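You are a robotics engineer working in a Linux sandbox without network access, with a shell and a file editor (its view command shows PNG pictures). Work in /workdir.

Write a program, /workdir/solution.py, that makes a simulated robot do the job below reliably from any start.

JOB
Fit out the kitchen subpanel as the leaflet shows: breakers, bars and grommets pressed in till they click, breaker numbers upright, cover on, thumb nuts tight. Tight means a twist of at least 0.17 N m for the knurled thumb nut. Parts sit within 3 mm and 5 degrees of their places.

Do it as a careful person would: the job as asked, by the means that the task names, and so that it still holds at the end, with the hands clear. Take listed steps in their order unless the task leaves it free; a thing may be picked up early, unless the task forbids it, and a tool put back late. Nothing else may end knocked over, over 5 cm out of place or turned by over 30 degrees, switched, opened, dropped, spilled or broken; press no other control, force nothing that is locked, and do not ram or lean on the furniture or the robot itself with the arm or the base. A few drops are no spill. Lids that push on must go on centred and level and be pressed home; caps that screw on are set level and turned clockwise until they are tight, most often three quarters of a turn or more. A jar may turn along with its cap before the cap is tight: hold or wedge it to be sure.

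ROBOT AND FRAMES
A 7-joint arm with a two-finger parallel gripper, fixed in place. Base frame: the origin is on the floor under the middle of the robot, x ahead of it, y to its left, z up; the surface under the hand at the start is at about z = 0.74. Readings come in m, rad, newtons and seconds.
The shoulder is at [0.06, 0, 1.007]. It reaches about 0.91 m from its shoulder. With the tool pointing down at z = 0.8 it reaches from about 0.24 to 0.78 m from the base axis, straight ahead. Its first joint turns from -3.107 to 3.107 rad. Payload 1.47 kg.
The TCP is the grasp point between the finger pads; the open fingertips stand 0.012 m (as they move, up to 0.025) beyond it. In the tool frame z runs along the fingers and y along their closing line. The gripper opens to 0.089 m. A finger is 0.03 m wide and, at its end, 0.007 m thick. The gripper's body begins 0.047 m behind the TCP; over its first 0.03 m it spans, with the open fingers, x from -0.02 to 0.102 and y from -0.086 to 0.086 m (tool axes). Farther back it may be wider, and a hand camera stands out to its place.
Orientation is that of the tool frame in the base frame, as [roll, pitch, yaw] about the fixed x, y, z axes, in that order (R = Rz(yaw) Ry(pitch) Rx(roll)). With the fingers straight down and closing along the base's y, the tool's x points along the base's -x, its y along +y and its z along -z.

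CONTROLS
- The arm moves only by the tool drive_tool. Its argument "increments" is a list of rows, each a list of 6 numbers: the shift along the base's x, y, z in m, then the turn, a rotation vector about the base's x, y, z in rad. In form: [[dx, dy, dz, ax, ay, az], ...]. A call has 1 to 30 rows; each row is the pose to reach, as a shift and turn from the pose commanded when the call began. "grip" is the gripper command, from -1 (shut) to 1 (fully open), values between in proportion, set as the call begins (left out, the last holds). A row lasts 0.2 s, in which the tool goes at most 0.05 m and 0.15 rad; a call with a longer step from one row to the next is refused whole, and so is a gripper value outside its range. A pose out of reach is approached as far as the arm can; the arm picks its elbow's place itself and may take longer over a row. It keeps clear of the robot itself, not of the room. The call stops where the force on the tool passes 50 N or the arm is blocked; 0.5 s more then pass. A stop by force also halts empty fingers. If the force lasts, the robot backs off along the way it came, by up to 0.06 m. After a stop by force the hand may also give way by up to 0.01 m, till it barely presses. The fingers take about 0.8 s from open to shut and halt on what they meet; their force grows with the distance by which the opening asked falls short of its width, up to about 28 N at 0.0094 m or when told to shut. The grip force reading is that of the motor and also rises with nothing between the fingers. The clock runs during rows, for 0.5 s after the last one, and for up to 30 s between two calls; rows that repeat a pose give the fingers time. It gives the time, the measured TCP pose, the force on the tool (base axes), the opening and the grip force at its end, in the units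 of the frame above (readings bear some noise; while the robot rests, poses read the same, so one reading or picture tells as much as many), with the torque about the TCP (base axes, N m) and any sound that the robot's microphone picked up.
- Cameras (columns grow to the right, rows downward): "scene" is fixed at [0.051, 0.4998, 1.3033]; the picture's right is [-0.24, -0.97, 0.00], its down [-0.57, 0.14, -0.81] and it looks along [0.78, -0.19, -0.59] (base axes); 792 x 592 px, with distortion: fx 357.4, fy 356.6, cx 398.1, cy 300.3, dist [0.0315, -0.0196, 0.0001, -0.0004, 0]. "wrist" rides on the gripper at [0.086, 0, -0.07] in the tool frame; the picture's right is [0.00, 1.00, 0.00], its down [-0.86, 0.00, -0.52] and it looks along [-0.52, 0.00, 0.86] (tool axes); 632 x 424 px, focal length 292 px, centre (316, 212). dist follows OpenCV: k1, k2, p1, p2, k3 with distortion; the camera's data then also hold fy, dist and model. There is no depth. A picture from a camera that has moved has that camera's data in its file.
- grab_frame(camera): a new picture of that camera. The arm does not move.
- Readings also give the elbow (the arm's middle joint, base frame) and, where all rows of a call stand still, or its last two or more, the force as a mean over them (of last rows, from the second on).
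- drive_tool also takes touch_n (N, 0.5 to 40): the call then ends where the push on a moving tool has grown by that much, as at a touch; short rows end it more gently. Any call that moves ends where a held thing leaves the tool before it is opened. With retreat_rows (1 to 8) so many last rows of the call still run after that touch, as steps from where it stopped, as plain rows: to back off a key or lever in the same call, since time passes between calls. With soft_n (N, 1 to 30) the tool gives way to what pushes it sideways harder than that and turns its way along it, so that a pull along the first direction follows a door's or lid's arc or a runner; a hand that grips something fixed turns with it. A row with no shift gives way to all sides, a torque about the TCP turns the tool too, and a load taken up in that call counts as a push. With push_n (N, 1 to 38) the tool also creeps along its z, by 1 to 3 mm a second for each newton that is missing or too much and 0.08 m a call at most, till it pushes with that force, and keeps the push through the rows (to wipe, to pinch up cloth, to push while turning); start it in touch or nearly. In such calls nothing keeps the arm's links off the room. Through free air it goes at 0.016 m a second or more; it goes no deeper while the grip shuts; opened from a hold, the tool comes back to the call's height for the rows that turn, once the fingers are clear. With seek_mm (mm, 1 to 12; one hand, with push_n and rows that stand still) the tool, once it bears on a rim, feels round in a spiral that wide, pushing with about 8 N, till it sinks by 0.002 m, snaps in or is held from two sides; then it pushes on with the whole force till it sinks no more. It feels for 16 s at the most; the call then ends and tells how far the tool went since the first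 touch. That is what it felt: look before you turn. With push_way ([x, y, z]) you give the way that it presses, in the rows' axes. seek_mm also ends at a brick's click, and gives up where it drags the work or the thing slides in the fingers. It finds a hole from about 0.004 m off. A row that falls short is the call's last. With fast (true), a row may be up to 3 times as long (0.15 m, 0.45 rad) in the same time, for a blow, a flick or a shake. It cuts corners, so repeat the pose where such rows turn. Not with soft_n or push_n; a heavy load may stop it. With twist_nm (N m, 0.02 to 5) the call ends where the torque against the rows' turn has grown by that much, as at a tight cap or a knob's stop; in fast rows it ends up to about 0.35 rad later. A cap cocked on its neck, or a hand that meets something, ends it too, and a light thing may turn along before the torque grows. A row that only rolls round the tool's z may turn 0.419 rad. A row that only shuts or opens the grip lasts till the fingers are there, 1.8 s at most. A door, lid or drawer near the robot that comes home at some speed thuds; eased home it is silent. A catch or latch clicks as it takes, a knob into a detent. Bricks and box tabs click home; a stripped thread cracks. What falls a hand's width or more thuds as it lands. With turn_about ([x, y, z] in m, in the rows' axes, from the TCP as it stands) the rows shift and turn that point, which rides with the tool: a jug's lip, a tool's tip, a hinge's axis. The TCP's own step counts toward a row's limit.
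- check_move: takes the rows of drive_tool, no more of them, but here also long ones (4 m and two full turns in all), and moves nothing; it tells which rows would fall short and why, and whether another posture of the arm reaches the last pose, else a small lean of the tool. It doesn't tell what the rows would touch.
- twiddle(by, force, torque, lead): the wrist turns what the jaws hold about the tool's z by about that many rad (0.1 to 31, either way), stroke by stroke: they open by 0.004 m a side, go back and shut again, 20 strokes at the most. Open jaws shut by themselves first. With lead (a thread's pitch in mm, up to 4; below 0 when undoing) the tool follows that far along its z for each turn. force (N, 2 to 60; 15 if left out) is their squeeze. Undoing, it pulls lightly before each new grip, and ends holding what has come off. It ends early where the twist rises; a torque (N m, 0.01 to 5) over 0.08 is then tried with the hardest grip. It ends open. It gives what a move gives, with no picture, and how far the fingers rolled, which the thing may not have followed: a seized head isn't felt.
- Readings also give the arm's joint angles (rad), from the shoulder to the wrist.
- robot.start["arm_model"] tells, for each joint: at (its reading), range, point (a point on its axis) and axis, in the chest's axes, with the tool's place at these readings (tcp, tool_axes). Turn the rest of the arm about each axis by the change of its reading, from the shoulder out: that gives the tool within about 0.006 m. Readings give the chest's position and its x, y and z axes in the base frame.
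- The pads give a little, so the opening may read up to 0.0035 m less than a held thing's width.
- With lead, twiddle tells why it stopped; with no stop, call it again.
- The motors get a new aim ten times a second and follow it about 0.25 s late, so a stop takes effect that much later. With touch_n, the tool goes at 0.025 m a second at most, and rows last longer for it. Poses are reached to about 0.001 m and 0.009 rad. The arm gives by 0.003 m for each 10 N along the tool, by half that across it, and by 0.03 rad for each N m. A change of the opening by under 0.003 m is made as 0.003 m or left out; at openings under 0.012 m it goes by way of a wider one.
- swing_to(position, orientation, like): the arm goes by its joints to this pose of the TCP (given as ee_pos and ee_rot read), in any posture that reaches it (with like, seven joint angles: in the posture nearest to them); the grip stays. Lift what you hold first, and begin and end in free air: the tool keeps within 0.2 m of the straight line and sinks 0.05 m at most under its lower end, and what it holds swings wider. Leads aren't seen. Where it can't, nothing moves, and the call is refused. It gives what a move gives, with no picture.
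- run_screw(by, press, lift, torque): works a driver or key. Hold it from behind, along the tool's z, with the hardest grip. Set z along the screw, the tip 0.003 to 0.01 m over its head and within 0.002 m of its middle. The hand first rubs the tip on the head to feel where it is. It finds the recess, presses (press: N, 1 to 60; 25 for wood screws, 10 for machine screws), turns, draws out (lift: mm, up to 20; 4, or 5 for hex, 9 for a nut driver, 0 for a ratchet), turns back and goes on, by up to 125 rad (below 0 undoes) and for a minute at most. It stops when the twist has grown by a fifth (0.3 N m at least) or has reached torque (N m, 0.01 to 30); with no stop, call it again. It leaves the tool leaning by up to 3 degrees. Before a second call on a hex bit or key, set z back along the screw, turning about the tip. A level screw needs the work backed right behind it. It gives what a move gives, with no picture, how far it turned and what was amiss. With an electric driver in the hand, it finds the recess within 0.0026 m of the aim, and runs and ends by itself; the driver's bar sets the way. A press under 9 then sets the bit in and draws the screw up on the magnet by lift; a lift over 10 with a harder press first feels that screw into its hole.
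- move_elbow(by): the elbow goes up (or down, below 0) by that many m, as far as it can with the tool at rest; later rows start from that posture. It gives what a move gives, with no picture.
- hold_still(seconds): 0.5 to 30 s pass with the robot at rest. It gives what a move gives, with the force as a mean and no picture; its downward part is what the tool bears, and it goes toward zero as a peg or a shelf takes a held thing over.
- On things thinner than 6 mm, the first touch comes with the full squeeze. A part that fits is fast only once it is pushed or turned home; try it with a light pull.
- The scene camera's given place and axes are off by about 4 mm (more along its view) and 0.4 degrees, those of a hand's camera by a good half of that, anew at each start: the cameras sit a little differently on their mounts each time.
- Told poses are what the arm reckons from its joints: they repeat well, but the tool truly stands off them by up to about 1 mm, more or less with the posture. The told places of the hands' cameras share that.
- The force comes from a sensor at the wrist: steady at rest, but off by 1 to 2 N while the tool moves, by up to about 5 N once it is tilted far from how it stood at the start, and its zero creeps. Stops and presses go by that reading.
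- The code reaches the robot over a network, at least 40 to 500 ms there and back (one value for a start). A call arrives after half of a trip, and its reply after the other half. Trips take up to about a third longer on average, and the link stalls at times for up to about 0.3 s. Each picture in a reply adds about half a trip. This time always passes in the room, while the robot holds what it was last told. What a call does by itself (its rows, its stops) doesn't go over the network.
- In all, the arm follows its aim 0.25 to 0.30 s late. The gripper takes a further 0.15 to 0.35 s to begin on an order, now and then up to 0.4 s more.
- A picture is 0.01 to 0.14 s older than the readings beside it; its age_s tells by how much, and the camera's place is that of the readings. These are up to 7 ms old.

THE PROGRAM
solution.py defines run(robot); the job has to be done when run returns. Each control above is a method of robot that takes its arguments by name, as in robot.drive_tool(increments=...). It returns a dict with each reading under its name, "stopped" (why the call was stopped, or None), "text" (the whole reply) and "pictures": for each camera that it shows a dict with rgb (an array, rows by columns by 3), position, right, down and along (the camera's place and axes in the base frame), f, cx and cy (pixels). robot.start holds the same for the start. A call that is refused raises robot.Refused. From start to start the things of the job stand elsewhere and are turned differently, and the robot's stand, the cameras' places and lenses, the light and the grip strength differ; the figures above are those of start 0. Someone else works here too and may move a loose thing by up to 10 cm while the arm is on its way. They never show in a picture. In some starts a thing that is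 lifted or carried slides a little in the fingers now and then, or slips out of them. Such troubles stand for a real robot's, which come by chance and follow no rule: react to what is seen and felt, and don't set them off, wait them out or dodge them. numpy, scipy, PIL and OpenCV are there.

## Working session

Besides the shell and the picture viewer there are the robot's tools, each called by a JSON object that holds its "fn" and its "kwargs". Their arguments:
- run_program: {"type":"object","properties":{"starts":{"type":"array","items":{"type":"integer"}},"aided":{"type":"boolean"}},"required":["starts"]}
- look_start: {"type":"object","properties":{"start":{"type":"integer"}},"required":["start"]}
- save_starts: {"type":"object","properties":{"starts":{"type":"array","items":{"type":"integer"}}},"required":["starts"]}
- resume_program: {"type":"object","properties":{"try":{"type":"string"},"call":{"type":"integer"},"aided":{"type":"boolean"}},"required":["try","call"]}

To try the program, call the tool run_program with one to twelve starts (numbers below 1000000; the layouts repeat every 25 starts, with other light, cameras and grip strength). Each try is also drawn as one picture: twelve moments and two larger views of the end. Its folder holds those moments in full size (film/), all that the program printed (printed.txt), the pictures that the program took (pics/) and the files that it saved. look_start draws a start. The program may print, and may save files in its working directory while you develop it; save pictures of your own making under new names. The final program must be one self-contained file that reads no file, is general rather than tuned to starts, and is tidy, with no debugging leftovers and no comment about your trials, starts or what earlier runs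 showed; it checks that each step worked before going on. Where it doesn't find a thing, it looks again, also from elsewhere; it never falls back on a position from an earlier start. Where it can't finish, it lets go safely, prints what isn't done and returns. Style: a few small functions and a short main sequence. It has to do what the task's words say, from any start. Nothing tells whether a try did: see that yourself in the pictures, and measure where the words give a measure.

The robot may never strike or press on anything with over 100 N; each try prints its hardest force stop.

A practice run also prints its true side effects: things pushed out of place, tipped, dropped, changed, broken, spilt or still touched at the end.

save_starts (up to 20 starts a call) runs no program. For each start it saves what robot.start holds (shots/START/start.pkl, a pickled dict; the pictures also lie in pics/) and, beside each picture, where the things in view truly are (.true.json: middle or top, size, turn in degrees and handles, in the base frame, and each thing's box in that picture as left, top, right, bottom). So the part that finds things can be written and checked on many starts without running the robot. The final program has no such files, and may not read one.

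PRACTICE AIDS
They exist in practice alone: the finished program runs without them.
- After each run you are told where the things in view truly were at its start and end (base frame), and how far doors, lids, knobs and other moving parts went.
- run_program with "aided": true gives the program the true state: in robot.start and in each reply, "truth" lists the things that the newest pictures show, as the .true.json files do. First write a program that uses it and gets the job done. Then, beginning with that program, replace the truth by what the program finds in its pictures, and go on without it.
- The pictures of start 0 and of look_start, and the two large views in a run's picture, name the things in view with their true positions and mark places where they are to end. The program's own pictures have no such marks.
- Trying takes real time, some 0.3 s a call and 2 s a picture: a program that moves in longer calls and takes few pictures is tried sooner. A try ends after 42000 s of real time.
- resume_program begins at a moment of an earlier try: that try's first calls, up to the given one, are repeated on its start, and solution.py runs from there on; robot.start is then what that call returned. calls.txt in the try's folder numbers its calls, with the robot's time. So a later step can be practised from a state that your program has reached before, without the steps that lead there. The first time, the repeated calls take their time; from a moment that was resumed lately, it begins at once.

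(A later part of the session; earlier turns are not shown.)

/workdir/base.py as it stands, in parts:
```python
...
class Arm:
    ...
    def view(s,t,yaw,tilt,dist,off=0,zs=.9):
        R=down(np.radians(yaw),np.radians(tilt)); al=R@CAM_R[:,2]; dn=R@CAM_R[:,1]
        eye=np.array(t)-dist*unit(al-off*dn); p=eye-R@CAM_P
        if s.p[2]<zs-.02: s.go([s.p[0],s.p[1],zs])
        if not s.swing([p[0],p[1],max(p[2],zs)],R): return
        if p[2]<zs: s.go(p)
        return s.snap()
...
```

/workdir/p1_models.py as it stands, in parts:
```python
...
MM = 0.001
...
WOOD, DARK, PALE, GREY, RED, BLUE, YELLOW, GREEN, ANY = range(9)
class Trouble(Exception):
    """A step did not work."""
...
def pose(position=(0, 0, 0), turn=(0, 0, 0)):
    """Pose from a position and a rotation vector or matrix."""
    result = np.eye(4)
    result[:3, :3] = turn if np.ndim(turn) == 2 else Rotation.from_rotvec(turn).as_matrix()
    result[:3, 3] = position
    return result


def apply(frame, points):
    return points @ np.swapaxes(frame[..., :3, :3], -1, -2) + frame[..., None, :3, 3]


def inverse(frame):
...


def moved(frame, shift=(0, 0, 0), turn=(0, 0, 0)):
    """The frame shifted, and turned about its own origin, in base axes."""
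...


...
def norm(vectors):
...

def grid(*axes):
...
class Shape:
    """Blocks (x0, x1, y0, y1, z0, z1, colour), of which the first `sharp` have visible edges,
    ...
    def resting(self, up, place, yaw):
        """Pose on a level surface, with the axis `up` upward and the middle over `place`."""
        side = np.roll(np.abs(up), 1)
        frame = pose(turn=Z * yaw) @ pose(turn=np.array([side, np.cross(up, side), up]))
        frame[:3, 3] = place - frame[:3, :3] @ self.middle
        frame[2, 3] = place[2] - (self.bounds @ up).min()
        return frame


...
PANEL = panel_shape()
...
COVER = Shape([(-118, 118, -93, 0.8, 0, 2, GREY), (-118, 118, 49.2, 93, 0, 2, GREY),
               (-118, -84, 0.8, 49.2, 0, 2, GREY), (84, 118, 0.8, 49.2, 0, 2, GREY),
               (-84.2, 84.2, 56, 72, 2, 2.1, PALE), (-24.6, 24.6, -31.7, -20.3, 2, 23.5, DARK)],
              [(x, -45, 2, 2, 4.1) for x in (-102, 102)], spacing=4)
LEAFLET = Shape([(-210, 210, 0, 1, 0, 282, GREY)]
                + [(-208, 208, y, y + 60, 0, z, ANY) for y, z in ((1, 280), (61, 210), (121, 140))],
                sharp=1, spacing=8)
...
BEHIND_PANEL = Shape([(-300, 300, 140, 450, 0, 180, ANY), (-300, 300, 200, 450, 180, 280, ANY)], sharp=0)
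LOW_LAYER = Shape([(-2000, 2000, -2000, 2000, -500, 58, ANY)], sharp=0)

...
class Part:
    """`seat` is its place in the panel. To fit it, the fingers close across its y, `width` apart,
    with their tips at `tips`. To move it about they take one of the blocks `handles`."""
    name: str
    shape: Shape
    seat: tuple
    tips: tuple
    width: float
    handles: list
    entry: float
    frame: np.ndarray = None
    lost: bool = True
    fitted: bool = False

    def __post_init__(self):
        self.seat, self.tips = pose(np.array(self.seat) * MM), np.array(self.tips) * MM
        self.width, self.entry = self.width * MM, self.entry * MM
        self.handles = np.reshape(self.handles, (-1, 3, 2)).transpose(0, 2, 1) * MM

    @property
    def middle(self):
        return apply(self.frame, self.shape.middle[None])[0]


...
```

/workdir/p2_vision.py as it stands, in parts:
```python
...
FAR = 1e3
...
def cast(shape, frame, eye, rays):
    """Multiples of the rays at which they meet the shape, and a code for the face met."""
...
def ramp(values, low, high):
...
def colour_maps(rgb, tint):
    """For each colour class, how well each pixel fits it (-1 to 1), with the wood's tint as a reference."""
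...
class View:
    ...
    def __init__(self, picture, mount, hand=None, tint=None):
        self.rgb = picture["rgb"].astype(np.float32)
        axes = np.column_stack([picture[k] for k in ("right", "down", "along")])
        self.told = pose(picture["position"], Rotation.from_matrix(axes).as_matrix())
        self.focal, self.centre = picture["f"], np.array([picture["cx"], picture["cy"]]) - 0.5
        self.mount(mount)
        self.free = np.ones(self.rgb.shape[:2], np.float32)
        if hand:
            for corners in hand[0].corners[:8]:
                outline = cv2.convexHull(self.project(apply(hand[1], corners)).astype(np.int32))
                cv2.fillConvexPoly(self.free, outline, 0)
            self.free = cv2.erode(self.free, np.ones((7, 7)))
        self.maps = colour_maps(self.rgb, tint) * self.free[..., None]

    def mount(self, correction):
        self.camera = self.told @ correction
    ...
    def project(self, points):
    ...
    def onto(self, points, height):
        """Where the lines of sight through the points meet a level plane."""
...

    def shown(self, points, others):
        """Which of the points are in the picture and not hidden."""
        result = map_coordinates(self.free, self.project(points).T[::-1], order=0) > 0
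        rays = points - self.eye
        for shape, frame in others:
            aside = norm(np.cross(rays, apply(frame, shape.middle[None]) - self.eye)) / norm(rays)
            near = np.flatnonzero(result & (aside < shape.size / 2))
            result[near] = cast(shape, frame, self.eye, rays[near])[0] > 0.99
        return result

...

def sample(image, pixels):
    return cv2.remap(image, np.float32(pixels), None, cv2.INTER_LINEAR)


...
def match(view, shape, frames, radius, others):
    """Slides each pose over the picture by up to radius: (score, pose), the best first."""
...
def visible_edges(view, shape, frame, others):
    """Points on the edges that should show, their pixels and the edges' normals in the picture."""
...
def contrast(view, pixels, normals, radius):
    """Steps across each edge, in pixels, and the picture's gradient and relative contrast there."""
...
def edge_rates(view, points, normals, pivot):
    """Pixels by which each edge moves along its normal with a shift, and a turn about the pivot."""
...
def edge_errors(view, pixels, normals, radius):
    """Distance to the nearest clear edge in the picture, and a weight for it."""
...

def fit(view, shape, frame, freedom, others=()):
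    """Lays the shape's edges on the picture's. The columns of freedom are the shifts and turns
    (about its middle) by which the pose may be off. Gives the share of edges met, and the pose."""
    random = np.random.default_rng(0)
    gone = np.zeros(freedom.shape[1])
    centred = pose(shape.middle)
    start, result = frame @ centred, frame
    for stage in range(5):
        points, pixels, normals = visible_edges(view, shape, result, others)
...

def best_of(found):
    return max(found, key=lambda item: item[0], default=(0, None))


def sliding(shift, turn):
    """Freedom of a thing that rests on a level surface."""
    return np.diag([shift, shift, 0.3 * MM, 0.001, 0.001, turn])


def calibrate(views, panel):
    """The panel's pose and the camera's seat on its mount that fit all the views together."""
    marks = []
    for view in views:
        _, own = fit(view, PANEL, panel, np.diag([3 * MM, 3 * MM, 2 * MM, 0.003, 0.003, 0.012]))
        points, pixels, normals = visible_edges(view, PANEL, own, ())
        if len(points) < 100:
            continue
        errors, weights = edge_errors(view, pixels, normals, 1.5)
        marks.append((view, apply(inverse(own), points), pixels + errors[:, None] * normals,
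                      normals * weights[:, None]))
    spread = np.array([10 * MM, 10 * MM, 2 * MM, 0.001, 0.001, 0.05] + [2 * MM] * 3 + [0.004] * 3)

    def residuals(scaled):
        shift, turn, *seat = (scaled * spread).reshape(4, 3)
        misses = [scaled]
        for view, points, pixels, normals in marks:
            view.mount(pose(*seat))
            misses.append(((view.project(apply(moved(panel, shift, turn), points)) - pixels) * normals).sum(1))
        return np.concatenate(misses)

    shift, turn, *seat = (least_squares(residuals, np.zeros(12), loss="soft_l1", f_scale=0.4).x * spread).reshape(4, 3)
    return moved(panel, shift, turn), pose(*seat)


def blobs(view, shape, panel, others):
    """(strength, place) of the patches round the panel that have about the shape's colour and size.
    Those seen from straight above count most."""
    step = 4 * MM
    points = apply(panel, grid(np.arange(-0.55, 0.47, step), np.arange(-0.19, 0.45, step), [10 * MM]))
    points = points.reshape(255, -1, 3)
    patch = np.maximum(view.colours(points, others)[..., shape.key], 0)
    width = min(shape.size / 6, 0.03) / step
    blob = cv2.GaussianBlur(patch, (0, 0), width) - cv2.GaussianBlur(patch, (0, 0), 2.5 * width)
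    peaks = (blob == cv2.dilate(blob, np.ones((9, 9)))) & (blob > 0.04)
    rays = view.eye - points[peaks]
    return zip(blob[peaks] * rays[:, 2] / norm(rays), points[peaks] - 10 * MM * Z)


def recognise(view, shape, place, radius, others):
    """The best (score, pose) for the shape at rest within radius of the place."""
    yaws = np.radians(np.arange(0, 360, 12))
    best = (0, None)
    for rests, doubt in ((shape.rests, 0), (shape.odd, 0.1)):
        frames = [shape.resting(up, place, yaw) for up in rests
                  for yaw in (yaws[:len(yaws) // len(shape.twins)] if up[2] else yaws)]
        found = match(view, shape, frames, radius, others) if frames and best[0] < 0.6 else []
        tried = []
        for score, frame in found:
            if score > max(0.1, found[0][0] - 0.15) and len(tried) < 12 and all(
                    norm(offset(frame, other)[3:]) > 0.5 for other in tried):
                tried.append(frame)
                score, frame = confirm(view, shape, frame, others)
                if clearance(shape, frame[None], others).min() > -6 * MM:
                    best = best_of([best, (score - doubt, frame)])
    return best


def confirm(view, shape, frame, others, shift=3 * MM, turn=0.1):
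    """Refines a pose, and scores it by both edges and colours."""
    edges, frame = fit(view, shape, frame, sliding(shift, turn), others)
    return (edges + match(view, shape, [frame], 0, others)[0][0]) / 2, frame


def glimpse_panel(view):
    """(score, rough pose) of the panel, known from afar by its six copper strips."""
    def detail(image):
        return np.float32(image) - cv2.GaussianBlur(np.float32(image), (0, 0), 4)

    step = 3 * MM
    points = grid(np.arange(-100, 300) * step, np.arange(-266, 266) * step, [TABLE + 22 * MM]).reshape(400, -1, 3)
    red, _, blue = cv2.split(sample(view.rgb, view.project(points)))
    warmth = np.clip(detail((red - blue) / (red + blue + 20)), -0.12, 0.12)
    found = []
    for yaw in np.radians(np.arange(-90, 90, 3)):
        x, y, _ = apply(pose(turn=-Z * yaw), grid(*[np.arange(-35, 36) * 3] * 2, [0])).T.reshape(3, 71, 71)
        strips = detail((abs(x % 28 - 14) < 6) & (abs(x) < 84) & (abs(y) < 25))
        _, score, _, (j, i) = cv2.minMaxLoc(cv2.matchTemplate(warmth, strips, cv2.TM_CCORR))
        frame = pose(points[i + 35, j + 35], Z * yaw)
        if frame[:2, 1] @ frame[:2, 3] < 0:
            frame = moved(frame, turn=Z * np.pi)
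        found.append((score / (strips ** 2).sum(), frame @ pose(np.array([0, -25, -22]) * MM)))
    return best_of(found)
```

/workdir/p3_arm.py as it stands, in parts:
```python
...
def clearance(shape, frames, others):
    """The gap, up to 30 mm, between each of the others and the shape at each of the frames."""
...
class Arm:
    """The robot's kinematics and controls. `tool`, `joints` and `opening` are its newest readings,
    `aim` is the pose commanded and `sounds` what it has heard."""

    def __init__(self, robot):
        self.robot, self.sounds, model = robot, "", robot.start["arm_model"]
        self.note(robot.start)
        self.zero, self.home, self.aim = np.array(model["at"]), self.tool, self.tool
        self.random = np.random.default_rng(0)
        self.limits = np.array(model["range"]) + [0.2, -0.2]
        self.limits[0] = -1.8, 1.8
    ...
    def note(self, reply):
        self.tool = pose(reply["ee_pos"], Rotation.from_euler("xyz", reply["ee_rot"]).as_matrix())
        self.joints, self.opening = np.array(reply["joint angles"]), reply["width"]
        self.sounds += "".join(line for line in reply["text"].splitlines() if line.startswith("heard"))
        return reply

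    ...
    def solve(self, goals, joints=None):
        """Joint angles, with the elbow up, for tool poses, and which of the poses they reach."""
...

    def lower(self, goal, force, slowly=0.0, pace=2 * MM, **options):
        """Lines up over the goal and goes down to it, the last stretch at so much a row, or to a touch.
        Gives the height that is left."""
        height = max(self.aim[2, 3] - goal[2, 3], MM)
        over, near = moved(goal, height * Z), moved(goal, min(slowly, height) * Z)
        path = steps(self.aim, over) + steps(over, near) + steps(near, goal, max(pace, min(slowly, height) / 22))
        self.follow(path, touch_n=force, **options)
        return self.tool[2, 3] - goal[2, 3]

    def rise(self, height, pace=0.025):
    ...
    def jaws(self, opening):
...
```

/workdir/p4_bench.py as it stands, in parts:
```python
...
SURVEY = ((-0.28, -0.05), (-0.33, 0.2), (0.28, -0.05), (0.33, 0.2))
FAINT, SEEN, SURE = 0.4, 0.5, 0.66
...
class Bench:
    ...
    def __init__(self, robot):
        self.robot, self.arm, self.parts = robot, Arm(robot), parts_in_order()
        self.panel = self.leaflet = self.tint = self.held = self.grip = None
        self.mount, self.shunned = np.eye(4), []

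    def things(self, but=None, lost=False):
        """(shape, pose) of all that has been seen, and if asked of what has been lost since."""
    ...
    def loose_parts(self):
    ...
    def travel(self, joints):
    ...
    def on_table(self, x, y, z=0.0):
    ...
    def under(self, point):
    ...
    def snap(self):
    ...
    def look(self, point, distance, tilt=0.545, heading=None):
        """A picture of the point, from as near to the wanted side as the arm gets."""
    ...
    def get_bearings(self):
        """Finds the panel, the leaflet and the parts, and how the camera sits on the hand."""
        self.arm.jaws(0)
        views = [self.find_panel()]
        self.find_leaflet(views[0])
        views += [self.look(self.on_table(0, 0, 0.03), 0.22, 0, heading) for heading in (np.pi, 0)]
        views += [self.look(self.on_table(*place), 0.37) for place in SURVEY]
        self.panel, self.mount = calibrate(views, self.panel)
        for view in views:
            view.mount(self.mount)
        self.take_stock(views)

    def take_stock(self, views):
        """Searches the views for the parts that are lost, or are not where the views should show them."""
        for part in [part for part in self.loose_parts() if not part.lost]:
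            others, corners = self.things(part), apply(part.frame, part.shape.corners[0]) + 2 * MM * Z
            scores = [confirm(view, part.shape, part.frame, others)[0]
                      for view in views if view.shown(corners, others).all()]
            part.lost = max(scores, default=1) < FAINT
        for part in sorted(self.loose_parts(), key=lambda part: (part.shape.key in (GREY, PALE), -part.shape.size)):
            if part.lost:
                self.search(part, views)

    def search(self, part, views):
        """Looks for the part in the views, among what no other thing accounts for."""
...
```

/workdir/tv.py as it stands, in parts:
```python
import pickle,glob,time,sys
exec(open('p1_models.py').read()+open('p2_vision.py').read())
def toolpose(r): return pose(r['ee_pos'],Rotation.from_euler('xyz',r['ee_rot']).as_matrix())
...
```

View /workdir/v/a.png

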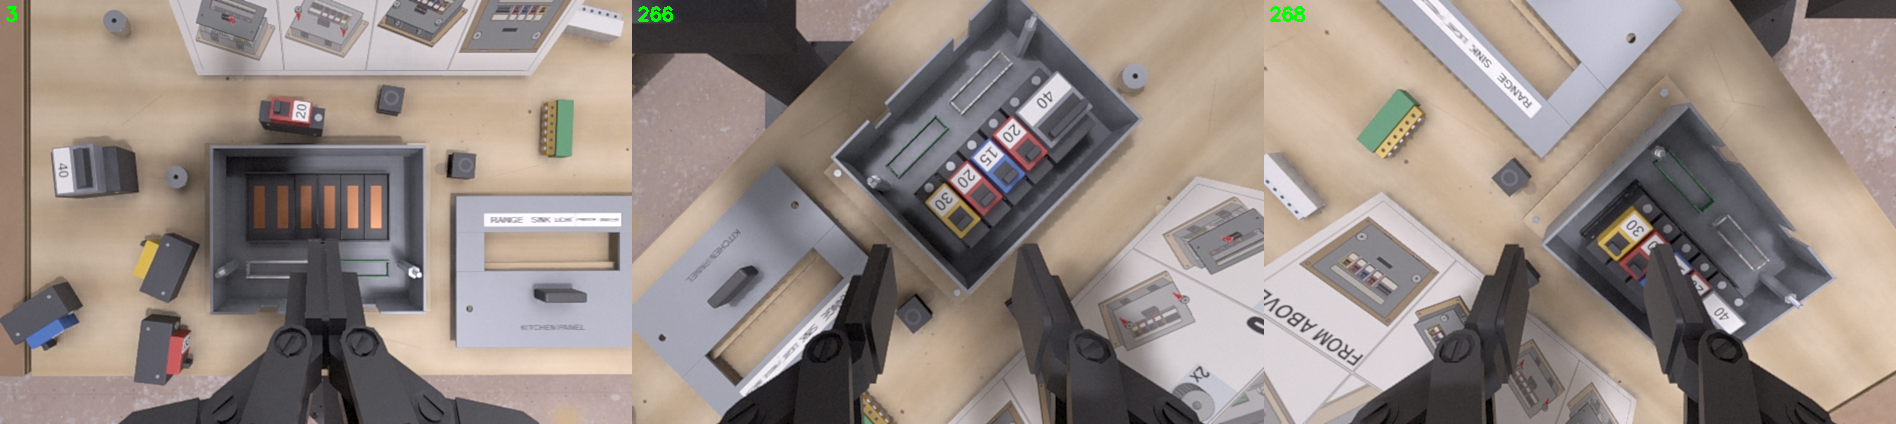

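```bash
cd /workdir && mkdir -p old/c5 && cp p?_*.py old/c5/ && python3 - <<'E'
import re
def sub(f,a,b,n=1):
    s=open(f).read(); assert s.count(a)>=1,(f,a); s=s.replace(a,b) if n==0 else s.replace(a,b,n); open(f,'w').write(s)
f='p1_models.py'
sub(f,'''        """Pose on a level surface, with the axis `up` upward and the middle over `place`."""
        side = np.roll(np.abs(up), 1)
        frame = pose(turn=Z * yaw) @ pose(turn=np.array([side, np.cross(up, side), up]))
        frame[:3, 3] = place - frame[:3, :3] @ self.middle
        frame[2, 3] = place[2] - (self.bounds @ up).min()
        return frame
''','''        """Pose on a level surface, with the direction `up` upward and the middle over `place`."""
        side = np.cross(np.eye(3)[np.abs(up).argmin()], up)
        frame = pose(turn=Z * yaw) @ pose(turn=np.array([side, np.cross(up, side), up * norm(side)]) / norm(side))
        frame[:3, 3] = place - frame[:3, :3] @ self.middle
        frame[2, 3] = place[2] - (self.corners @ up).min()
        return frame

    def directions(self):
        """Directions all round it, about 18 degrees apart, but none that its symmetry repeats."""
        for slope in np.linspace(0, np.pi, 11):
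            count = max(1, round(20 * np.sin(slope) / len(self.twins)))
            for bearing in np.arange(count) * 2 * np.pi / len(self.twins) / count:
                yield np.r_[np.sin(slope) * np.array([np.cos(bearing), np.sin(bearing)]), np.cos(slope)]
''')
sub(f,'''LOW_LAYER = Shape(''','''BENCH_TOP = Shape([(-2000, 2000, -2000, 2000, -500, 0, ANY)], sharp=0)
LOW_LAYER = Shape(''')
sub(f,'''    with their tips at `tips`. To move it about they take one of the blocks `handles`."""''','''    with their tips at `tips`; it meets the rim of its place `entry` over the seat. To move it about
    they take one of the blocks `handles`. A part is `astray` if it does not lie flat on the bench."""''')
sub(f,'''    lost: bool = True
''','''    lost: bool = True
    astray: bool = False
''')

f='p2_vision.py'
sub(f,'''        self.maps = colour_maps(self.rgb, tint) * self.free[..., None]

''','''        self.maps, self.compared = colour_maps(self.rgb, tint) * self.free[..., None], False

    def compare(self, earlier, height):
        """Counts as background, like the wood, all that an earlier view from the same place showed too."""
        rows, columns = self.free.shape
        points = self.onto(self.eye + self.rays(grid(range(rows), range(columns))[:, ::-1]), height)
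        pixels = earlier.project(points).reshape(rows, columns, 2)
        now, then = (np.log(cv2.GaussianBlur(rgb, (0, 0), 0.8) + 25) for rgb in (self.rgb, sample(earlier.rgb, pixels)))
        then += np.median(now - then, (0, 1))
        change = np.maximum(now - cv2.dilate(then, np.ones((3, 3))), cv2.erode(then, np.ones((3, 3))) - now).max(2)
        new = 2 * ramp(cv2.dilate(cv2.medianBlur(change, 3), np.ones((3, 3))), 0.08, 0.24) - 1
        background = np.maximum(self.maps[..., WOOD], -new)
        self.maps = np.minimum(self.maps, 0.5 + 0.5 * new[..., None])
        self.maps[..., WOOD] = background
        self.maps *= (self.free * sample(earlier.free, pixels))[..., None]
        self.compared = True

''')
s=open(f).read()
a=s.index('    def shown(self'); b=s.index('def sample(')
s=s[:a]+'''    def depths(self, points, others):
        """Multiples of the lines of sight to the points at which those first meet one of the others."""
        rays, result = points - self.eye, np.full(len(points), FAR)
        for shape, frame in others:
            aside = norm(np.cross(rays, apply(frame, shape.middle[None]) - self.eye)) / norm(rays)
            near = np.flatnonzero(aside < shape.size / 2)
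            result[near] = np.minimum(result[near], cast(shape, frame, self.eye, rays[near])[0])
        return result

    def shown(self, points, others):
        """Which of the points are in the picture and not hidden."""
        free = map_coordinates(self.free, self.project(points).T[::-1], order=0) > 0
        return free & (self.depths(points, others) > 0.99)

    def colours(self, points, others):
        """The colour maps at a grid of points; zero where those are hidden, or the wood behind them is."""
        pixels = self.project(points)
        maps = np.dstack([sample(self.maps[..., :4], pixels), sample(self.maps[..., 4:], pixels)])
        depths = self.depths(points.reshape(-1, 3), others).reshape(points.shape[:2])
        maps[..., WOOD] *= (depths == FAR) | self.compared
        return maps * (depths > 0.99)[..., None]


'''+s[b:]
a=s.index('def fit(view'); b=s.index('def best_of(')
s=s[:a]+'''def coarse_fit(strength, rates):
    """The change of pose that brings the most edges onto strong contrast, by ever narrower random search."""
    random, gone, width = np.random.default_rng(0), np.zeros(rates.shape[1]), strength.shape[1]
    for spread in (1.2, 0.6, 0.3, 0.12):
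        blur = cv2.GaussianBlur(np.float32(strength), (0, 1), max(0.047 * width * spread, 0.15))
        trials = gone + spread * random.normal(size=(700, len(gone)))
        trials[0] = gone
        index = np.clip(np.rint(4 * trials @ rates.T + width // 2), 0, width - 1).astype(int)
        gone = trials[np.argmax(blur[np.arange(len(rates)), index].mean(1) - 0.004 * (trials ** 2).sum(1))]
    return gone


def fit(views, shape, frame, freedom, others=()):
    """Lays the shape's edges on the pictures'. The columns of freedom are the shifts and turns
    (about its middle) by which the pose may be off. Gives the share of edges met, and the pose."""
    centred = pose(shape.middle)
    start, result = frame @ centred, frame
    for stage in range(5):
        seen = [(view, *visible_edges(view, shape, result, others)) for view in views]
        seen = [(view, points, marks) for view, points, *marks in seen if len(points) >= 12]
        if not seen:
            return 0, frame
        pivot = (result @ centred)[:3, 3]
        rates = np.vstack([edge_rates(view, points, marks[1], pivot) for view, points, marks in seen]) @ freedom
        if stage == 0:
            radius = int(np.clip(2.5 * np.percentile(norm(rates), 80), 2, 40))
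            gone = coarse_fit(np.vstack([contrast(view, *marks, radius)[2] for view, _, marks in seen]), rates)
        else:
            errors, weights = np.hstack([edge_errors(view, *marks, 2.5 if stage < 3 else 1.5) for view, _, marks in seen])
            weighted = rates.T * weights
            gone = gone + np.linalg.solve(weighted @ rates + np.eye(len(gone)), weighted @ errors - gone)
        change = freedom @ gone
        result = moved(start, change[:3], change[3:]) @ inverse(centred)
    return (weights.sum() + 6) / (len(weights) + 20), result


'''+s[b:]
s=s.replace('''def sliding(shift, turn):
    """Freedom of a thing that rests on a level surface."""
    return np.diag([shift, shift, 0.3 * MM, 0.001, 0.001, turn])
''','''def sliding(shift=3 * MM, turn=0.1):
    """Freedom of a thing that rests on a level surface."""
    return np.diag([shift, shift, 0.3 * MM, 0.001, 0.001, turn])


def floating(shift, turn):
    """Freedom of a thing that may be off in any way."""
    return np.diag([shift] * 3 + [turn] * 3)
''')
s=s.replace("fit(view, PANEL, panel, np.diag([3 * MM, 3","fit([view], PANEL, panel, np.diag([3 * MM, 3")
a=s.index('def blobs('); b=s.index('def glimpse_panel(')
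s=s[:a]+'''def blobs(view, shape, panel, others):
    """(strength, place) of the patches round the panel that have about the shape's size, and its colour
    or, in a compared view, are new. Those seen from straight above count most."""
    step = 4 * MM
    points = apply(panel, grid(np.arange(-150, 125) * step, np.arange(-62, 112) * step, [10 * MM])).reshape(275, -1, 3)
    patch = -view.colours(points, ())[..., WOOD] if view.compared else view.colours(points, others)[..., shape.key]
    patch, width = np.maximum(patch, 0), min(shape.size / 6, 0.03) / step
    blob = cv2.GaussianBlur(patch, (0, 0), width) - cv2.GaussianBlur(patch, (0, 0), 2.5 * width)
    peaks = (blob == cv2.dilate(blob, np.ones((9, 9)))) & (blob > 0.04)
    rays = points[peaks] - view.eye
    places = view.eye + rays * np.minimum(view.depths(points[peaks], others), 1)[:, None]
    places[:, 2] -= 10 * MM * (places[:, 2] < points[peaks][:, 2] + MM)
    return zip(-blob[peaks] * rays[:, 2] / norm(rays), places)


def distinct(found, count):
    """The poses of the first so many (score, pose) pairs that are turned clearly unlike each other."""
    frames = []
    for score, frame in found:
        if len(frames) < count and score > max(0.1, found[0][0] - 0.15):
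            frames += [frame] * all(np.trace(frame[:3, :3].T @ other[:3, :3]) < 2.76 for other in frames)
    return frames


def confirm(views, shape, frame, others, freedom=sliding()):
    """Refines a pose, and scores it by both edges and colours."""
    edges, frame = fit(views, shape, frame, freedom, others)
    return (edges + np.mean([match(view, shape, [frame], 0, others)[0][0] for view in views])) / 2, frame


def recognise(view, shape, place, radius, others):
    """The best (score, pose) for the shape at rest on the level of the place, within radius of it."""
    yaws = np.radians(np.arange(0, 360, 12))
    best = (0, None)
    for rests, doubt in ((shape.rests, 0), (shape.odd, 0.1)):
        frames = [shape.resting(up, place, yaw) for up in rests
                  for yaw in (yaws[:len(yaws) // len(shape.twins)] if up[2] else yaws)]
        for frame in distinct(match(view, shape, frames, radius, others), 12) if frames and best[0] < 0.6 else ():
            score, frame = confirm([view], shape, frame, others)
            overlap = -clearance(shape, frame[None], others).min()
            best = best_of([best, (score - doubt - 20 * max(overlap - 4 * MM, 0), frame)])
    return best


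def guesses_astray(view, shape, place, others, solids):
    """Poses in which the shape may lie anyhow near the place, each moved along the line of sight
    till it bears on one of the solids."""
    frames = [shape.resting(up, place, yaw) for up in shape.directions() for yaw in np.radians(np.arange(0, 360, 15))]
    for frame in distinct(match(view, shape, frames, 0.25 * shape.size, others), 50):
        sight = apply(frame, shape.middle[None])[0] - view.eye
        line = np.array([moved(frame, sight / norm(sight) * depth) for depth in np.arange(-40, 40) * 2 * MM])
        sunk = np.maximum(-clearance(shape, line, solids).min(0), 0)
        yield line[max(np.argmax(sunk > 3 * MM) - 2, 0)]


def recognise_astray(views, shape, guesses, others, solids):
    """The best (score, pose) that grows from the guesses and neither floats over the solids nor sinks into them."""
    found = [(0, frame) for frame in guesses]
    for count, freedom in ((50, floating(3 * MM, 0.12)), (12, floating(2 * MM, 0.08)), (4, floating(MM, 0.03))):
        found = [confirm(views, shape, frame, others, freedom) for _, frame in found[:count]]
        gaps = [abs(clearance(shape, frame[None], solids).min()) for _, frame in found]
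        found = [(score - 15 * max(gap - 1.5 * MM, 0), frame) for (score, frame), gap in zip(found, gaps)]
        found.sort(key=lambda item: -item[0])
    return best_of(found)


'''+s[b:]
open(f,'w').write(s)

f='p3_arm.py'
sub(f,'''        self.joints, self.opening = np.array(reply["joint angles"]), reply["width"]
''','''        self.joints, self.opening = np.array(reply["joint angles"]), reply["width"]
        self.holding = self.opening > 5 * MM and reply["finger_force"] > 8
''')
sub(f,'''`tool`, `joints` and `opening` are its newest readings,
    `aim` is''','''`tool`, `joints`, `opening` and `holding` are its newest
    readings, `aim` is''')
sub(f,'''    def lower(self, goal, force, slowly=0.0, pace=2 * MM, **options):
        """Lines up over the goal and goes down to it, the last stretch at so much a row, or to a touch.
        Gives the height that is left."""
        height = max(self.aim[2, 3] - goal[2, 3], MM)
        over, near = moved(goal, height * Z), moved(goal, min(slowly, height) * Z)
''','''    def lower(self, goal, force, slowly=0.0, pace=2 * MM, up=Z, **options):
        """Lines up over the goal and goes down to it, the last stretch at so much a row, or to a touch.
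        Gives the height that is left."""
        height = max((self.aim[2, 3] - goal[2, 3]) / up[2], MM)
        over, near = moved(goal, height * up), moved(goal, min(slowly, height) * up)
''')
sub(f,"        return self.tool[2, 3] - goal[2, 3]\n","        return (self.tool[2, 3] - goal[2, 3]) / up[2]\n")
E
grep -n "confirm(\|fit(" p4_bench.py p5_plan.py p6_job.py
```

```text
p4_bench.py:87:            score, panel = best_of(confirm(view, PANEL, frame, (), 5 * MM, 0.03)
p4_bench.py:98:        score, frame = best_of(confirm(view, LEAFLET, frame, self.things(), 6 * MM, 0.02)
p4_bench.py:118:            scores = [confirm(view, part.shape, part.frame, others)[0]
p6_job.py:14:    score, frame = confirm(view, shape, part.frame, others)
p6_job.py:21:        _, frame = fit(view, shape, frame, np.diag([2 * MM] * 3 + [0.02] * 3), others)
p6_job.py:65:    firm = fit(view, shape, frame, axes * [1.2 * MM, 0.5 * MM, 0.8 * MM, 0.003, 0.012, 0.005])
p6_job.py:66:    score, slid = fit(view, shape, frame, axes * [3 * MM, 0.5 * MM, 4 * MM, 0.003, 0.09, 0.005])
p6_job.py:139:    score, panel = fit(view, PANEL, bench.panel, np.diag([0.7 * MM, 0.7 * MM, 0.4 * MM, 0.001, 0.001, 0.002]), others)
```

```bash
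cd /workdir && python3 - <<'E'
def sub(f,a,b,n=1):
    s=open(f).read(); assert s.count(a)>=1,(f,a); s=s.replace(a,b) if n==0 else s.replace(a,b,n); open(f,'w').write(s)
f='p2_vision.py'
sub(f,'''    places = view.eye + rays * np.minimum(view.depths(points[peaks], others), 1)[:, None]
    places[:, 2] -= 10 * MM * (places[:, 2] < points[peaks][:, 2] + MM)
    return zip(-blob[peaks] * rays[:, 2] / norm(rays), places)
''','''    places = view.eye + rays * np.minimum(view.depths(points[peaks], others), 1)[:, None]
    return zip(-blob[peaks] * rays[:, 2] / norm(rays), places)
''')
sub(f,"frames, 0.25 * shape.size, others), 50)","frames, 0.35 * shape.size, others), 50)")
f='p4_bench.py'
sub(f,"confirm(view, PANEL, frame, (), 5 * MM, 0.03)","confirm([view], PANEL, frame, (), sliding(5 * MM, 0.03))")
sub(f,"confirm(view, LEAFLET, frame, self.things(), 6 * MM, 0.02)","confirm([view], LEAFLET, frame, self.things(), sliding(6 * MM, 0.02))")
sub(f,"self.panel = self.leaflet = self.tint = self.held = self.grip = None","self.panel = self.leaflet = self.tint = self.held = self.grip = self.record = None")
s=open(f).read()
a=s.index('    def take_stock(')
s=s[:a]+'''    def record_panel(self):
        """Keeps a view of the panel as it is now, by which to tell later what has fallen onto it."""
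        self.arm.jaws(0)
        view = self.look(self.on_table(0.03, -0.07), 0.35, heading=-np.pi / 2)
        self.record = self.arm.joints, view

    def compare_panel(self):
        self.travel(self.record[0])
        view = self.snap()
        view.compare(self.record[1], self.panel[2, 3] + 30 * MM)
        return view

    def take_stock(self, views):
        """Follows the loose parts that the views show, and searches them for those that are lost."""
        for part in [part for part in self.loose_parts() if not part.lost and not part.astray]:
            others, corners = self.things(part), apply(part.frame, part.shape.corners[0]) + 2 * MM * Z
            score, frame = best_of(confirm([view], part.shape, part.frame, others)
                                   for view in views if view.shown(corners, others).all())
            if frame is not None:
                part.frame, part.lost = frame, score < SEEN
        scores = {}
        for part in sorted(self.loose_parts(), key=lambda part: (part.shape.key in (GREY, PALE), -part.shape.size)):
            if part.lost:
                scores[part] = self.search(part, views)
        return scores

    def seeds(self, part, views):
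        """(place, view) of the patches that may be the part, among what no other thing accounts for."""
        found = [(strength, place, view) for view in views
                 for strength, place in blobs(view, part.shape, self.panel, self.things(part))]
        return [seed[1:] for seed in sorted(found, key=lambda seed: -seed[0])]

    def level(self, part, point):
        """The place under the point on which the part normally lies."""
        return self.under(point) + 12 * MM * Z * (part.shape is COVER)

    def search(self, part, views):
        """Looks in the views for the part, lying flat on the bench. Gives its score."""
        score, frame, tried = 0, None, []
        for place, view in self.seeds(part, views):
            if score < SURE and len(tried) < 10 and sum(norm(place - other) < 0.025 for other in tried) < 3:
                tried.append(place)
                found = recognise(view, part.shape, self.level(part, place), 0.4 * part.shape.size, self.things(part))
                score, frame = best_of([(score, frame), found])
        if score > SEEN:
            part.frame, part.lost, part.astray = frame, False, False
        return score

    def search_astray(self, part, view):
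        """Looks in the view for the part, lying anyhow on or against other things, and makes sure from two sides."""
        shape, others = part.shape, self.things(part)
        solids, found = others + [(BENCH_TOP, self.panel)], []
        for place, _ in self.seeds(part, [view])[:2]:
            guesses = list(guesses_astray(view, shape, place, others, solids))
            found.append((*recognise_astray([view], shape, guesses, others, solids), guesses))
        score, frame, guesses = best_of(found + [(0, None, [])])
        if score > FAINT:
            middle, heading = apply(frame, shape.middle[None])[0], self.arm.random.uniform(0, np.pi)
            views = [view] + [self.look(middle, 0.14 + 0.6 * shape.size, 0.25, heading + turn) for turn in (0, -np.pi)]
            score, frame = recognise_astray(views, shape, guesses + [frame], others, solids)
        if score > FAINT:
            part.frame, part.lost, part.astray = frame, False, True

    def find(self, part):
        """Looks near by, then at the panel, then all over the bench, from ever other sides, till the part is found."""
        near = [self.under(self.arm.tool[:3, 3])] + ([part.middle] if part.frame is not None else [])
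        self.arm.jaws(0)
        for place in near[:1] + [None] + near[1:] + [self.on_table(*place) for place in ((0, 0), *SURVEY)]:
            if place is None:
                view, score = self.compare_panel(), 0
            else:
                view = self.look(place, 0.33, heading=self.arm.random.uniform(-np.pi, np.pi))
                score = self.take_stock([view]).get(part, 1)
            if score < SURE:
                self.search_astray(part, view)
            if not part.lost:
                return
        raise Trouble("it was not found")
'''
s=s.replace('''        self.take_stock(views)

''','''        self.take_stock(views)
        self.record_panel()

''',1)
open(f,'w').write(s)
E
python3 - <<'E'
import re,glob,numpy as np,collections
# sight scores
D=collections.defaultdict(list)
for f in glob.glob('/workdir/runs/014*/log.txt'):
    L=open(f).read().split('\n')
    for i,l in enumerate(L):
        if '[sight' in l or '[search' in l and 'None' not in l:
            j=i-1; sc=[]
            while '[recognise' in L[j]: sc.append(float(L[j].split()[-1])); j-=1
            D[l.split()[0],l.split("'")[1].replace('left ','').replace('right ','')].append(max(sc,default=0))
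for k in sorted(D): print(k,len(D[k]),np.percentile(D[k],[0,10,50,90]).round(2))
E
```

```text
('[search', 'blue breaker') 5 [0.69 0.7  0.72 0.77]
('[search', 'cover') 6 [0.76 0.76 0.78 0.8 ]
('[search', 'green bar') 7 [0.54 0.56 0.73 0.78]
('[search', 'grey breaker') 8 [0.52 0.64 0.74 0.78]
('[search', 'grommet') 15 [0.66 0.67 0.73 0.76]
('[search', 'nut') 14 [0.58 0.66 0.7  0.78]
('[search', 'red breaker') 14 [0.51 0.55 0.69 0.77]
('[search', 'white bar') 8 [0.69 0.7  0.76 0.78]
('[search', 'yellow breaker') 6 [0.56 0.57 0.68 0.78]
('[sight', 'blue breaker') 13 [0.6  0.64 0.67 0.74]
('[sight', 'cover') 10 [0.72 0.72 0.72 0.75]
('[sight', 'green bar') 15 [0.46 0.51 0.65 0.72]
('[sight', 'grey breaker') 21 [0.69 0.71 0.75 0.76]
('[sight', 'grommet') 39 [0.65 0.68 0.73 0.77]
('[sight', 'nut') 19 [0.65 0.66 0.71 0.77]
('[sight', 'red breaker') 40 [0.56 0.59 0.66 0.73]
('[sight', 'white bar') 15 [0.6  0.62 0.66 0.71]
('[sight', 'yellow breaker') 14 [0.58 0.58 0.65 0.69]
```

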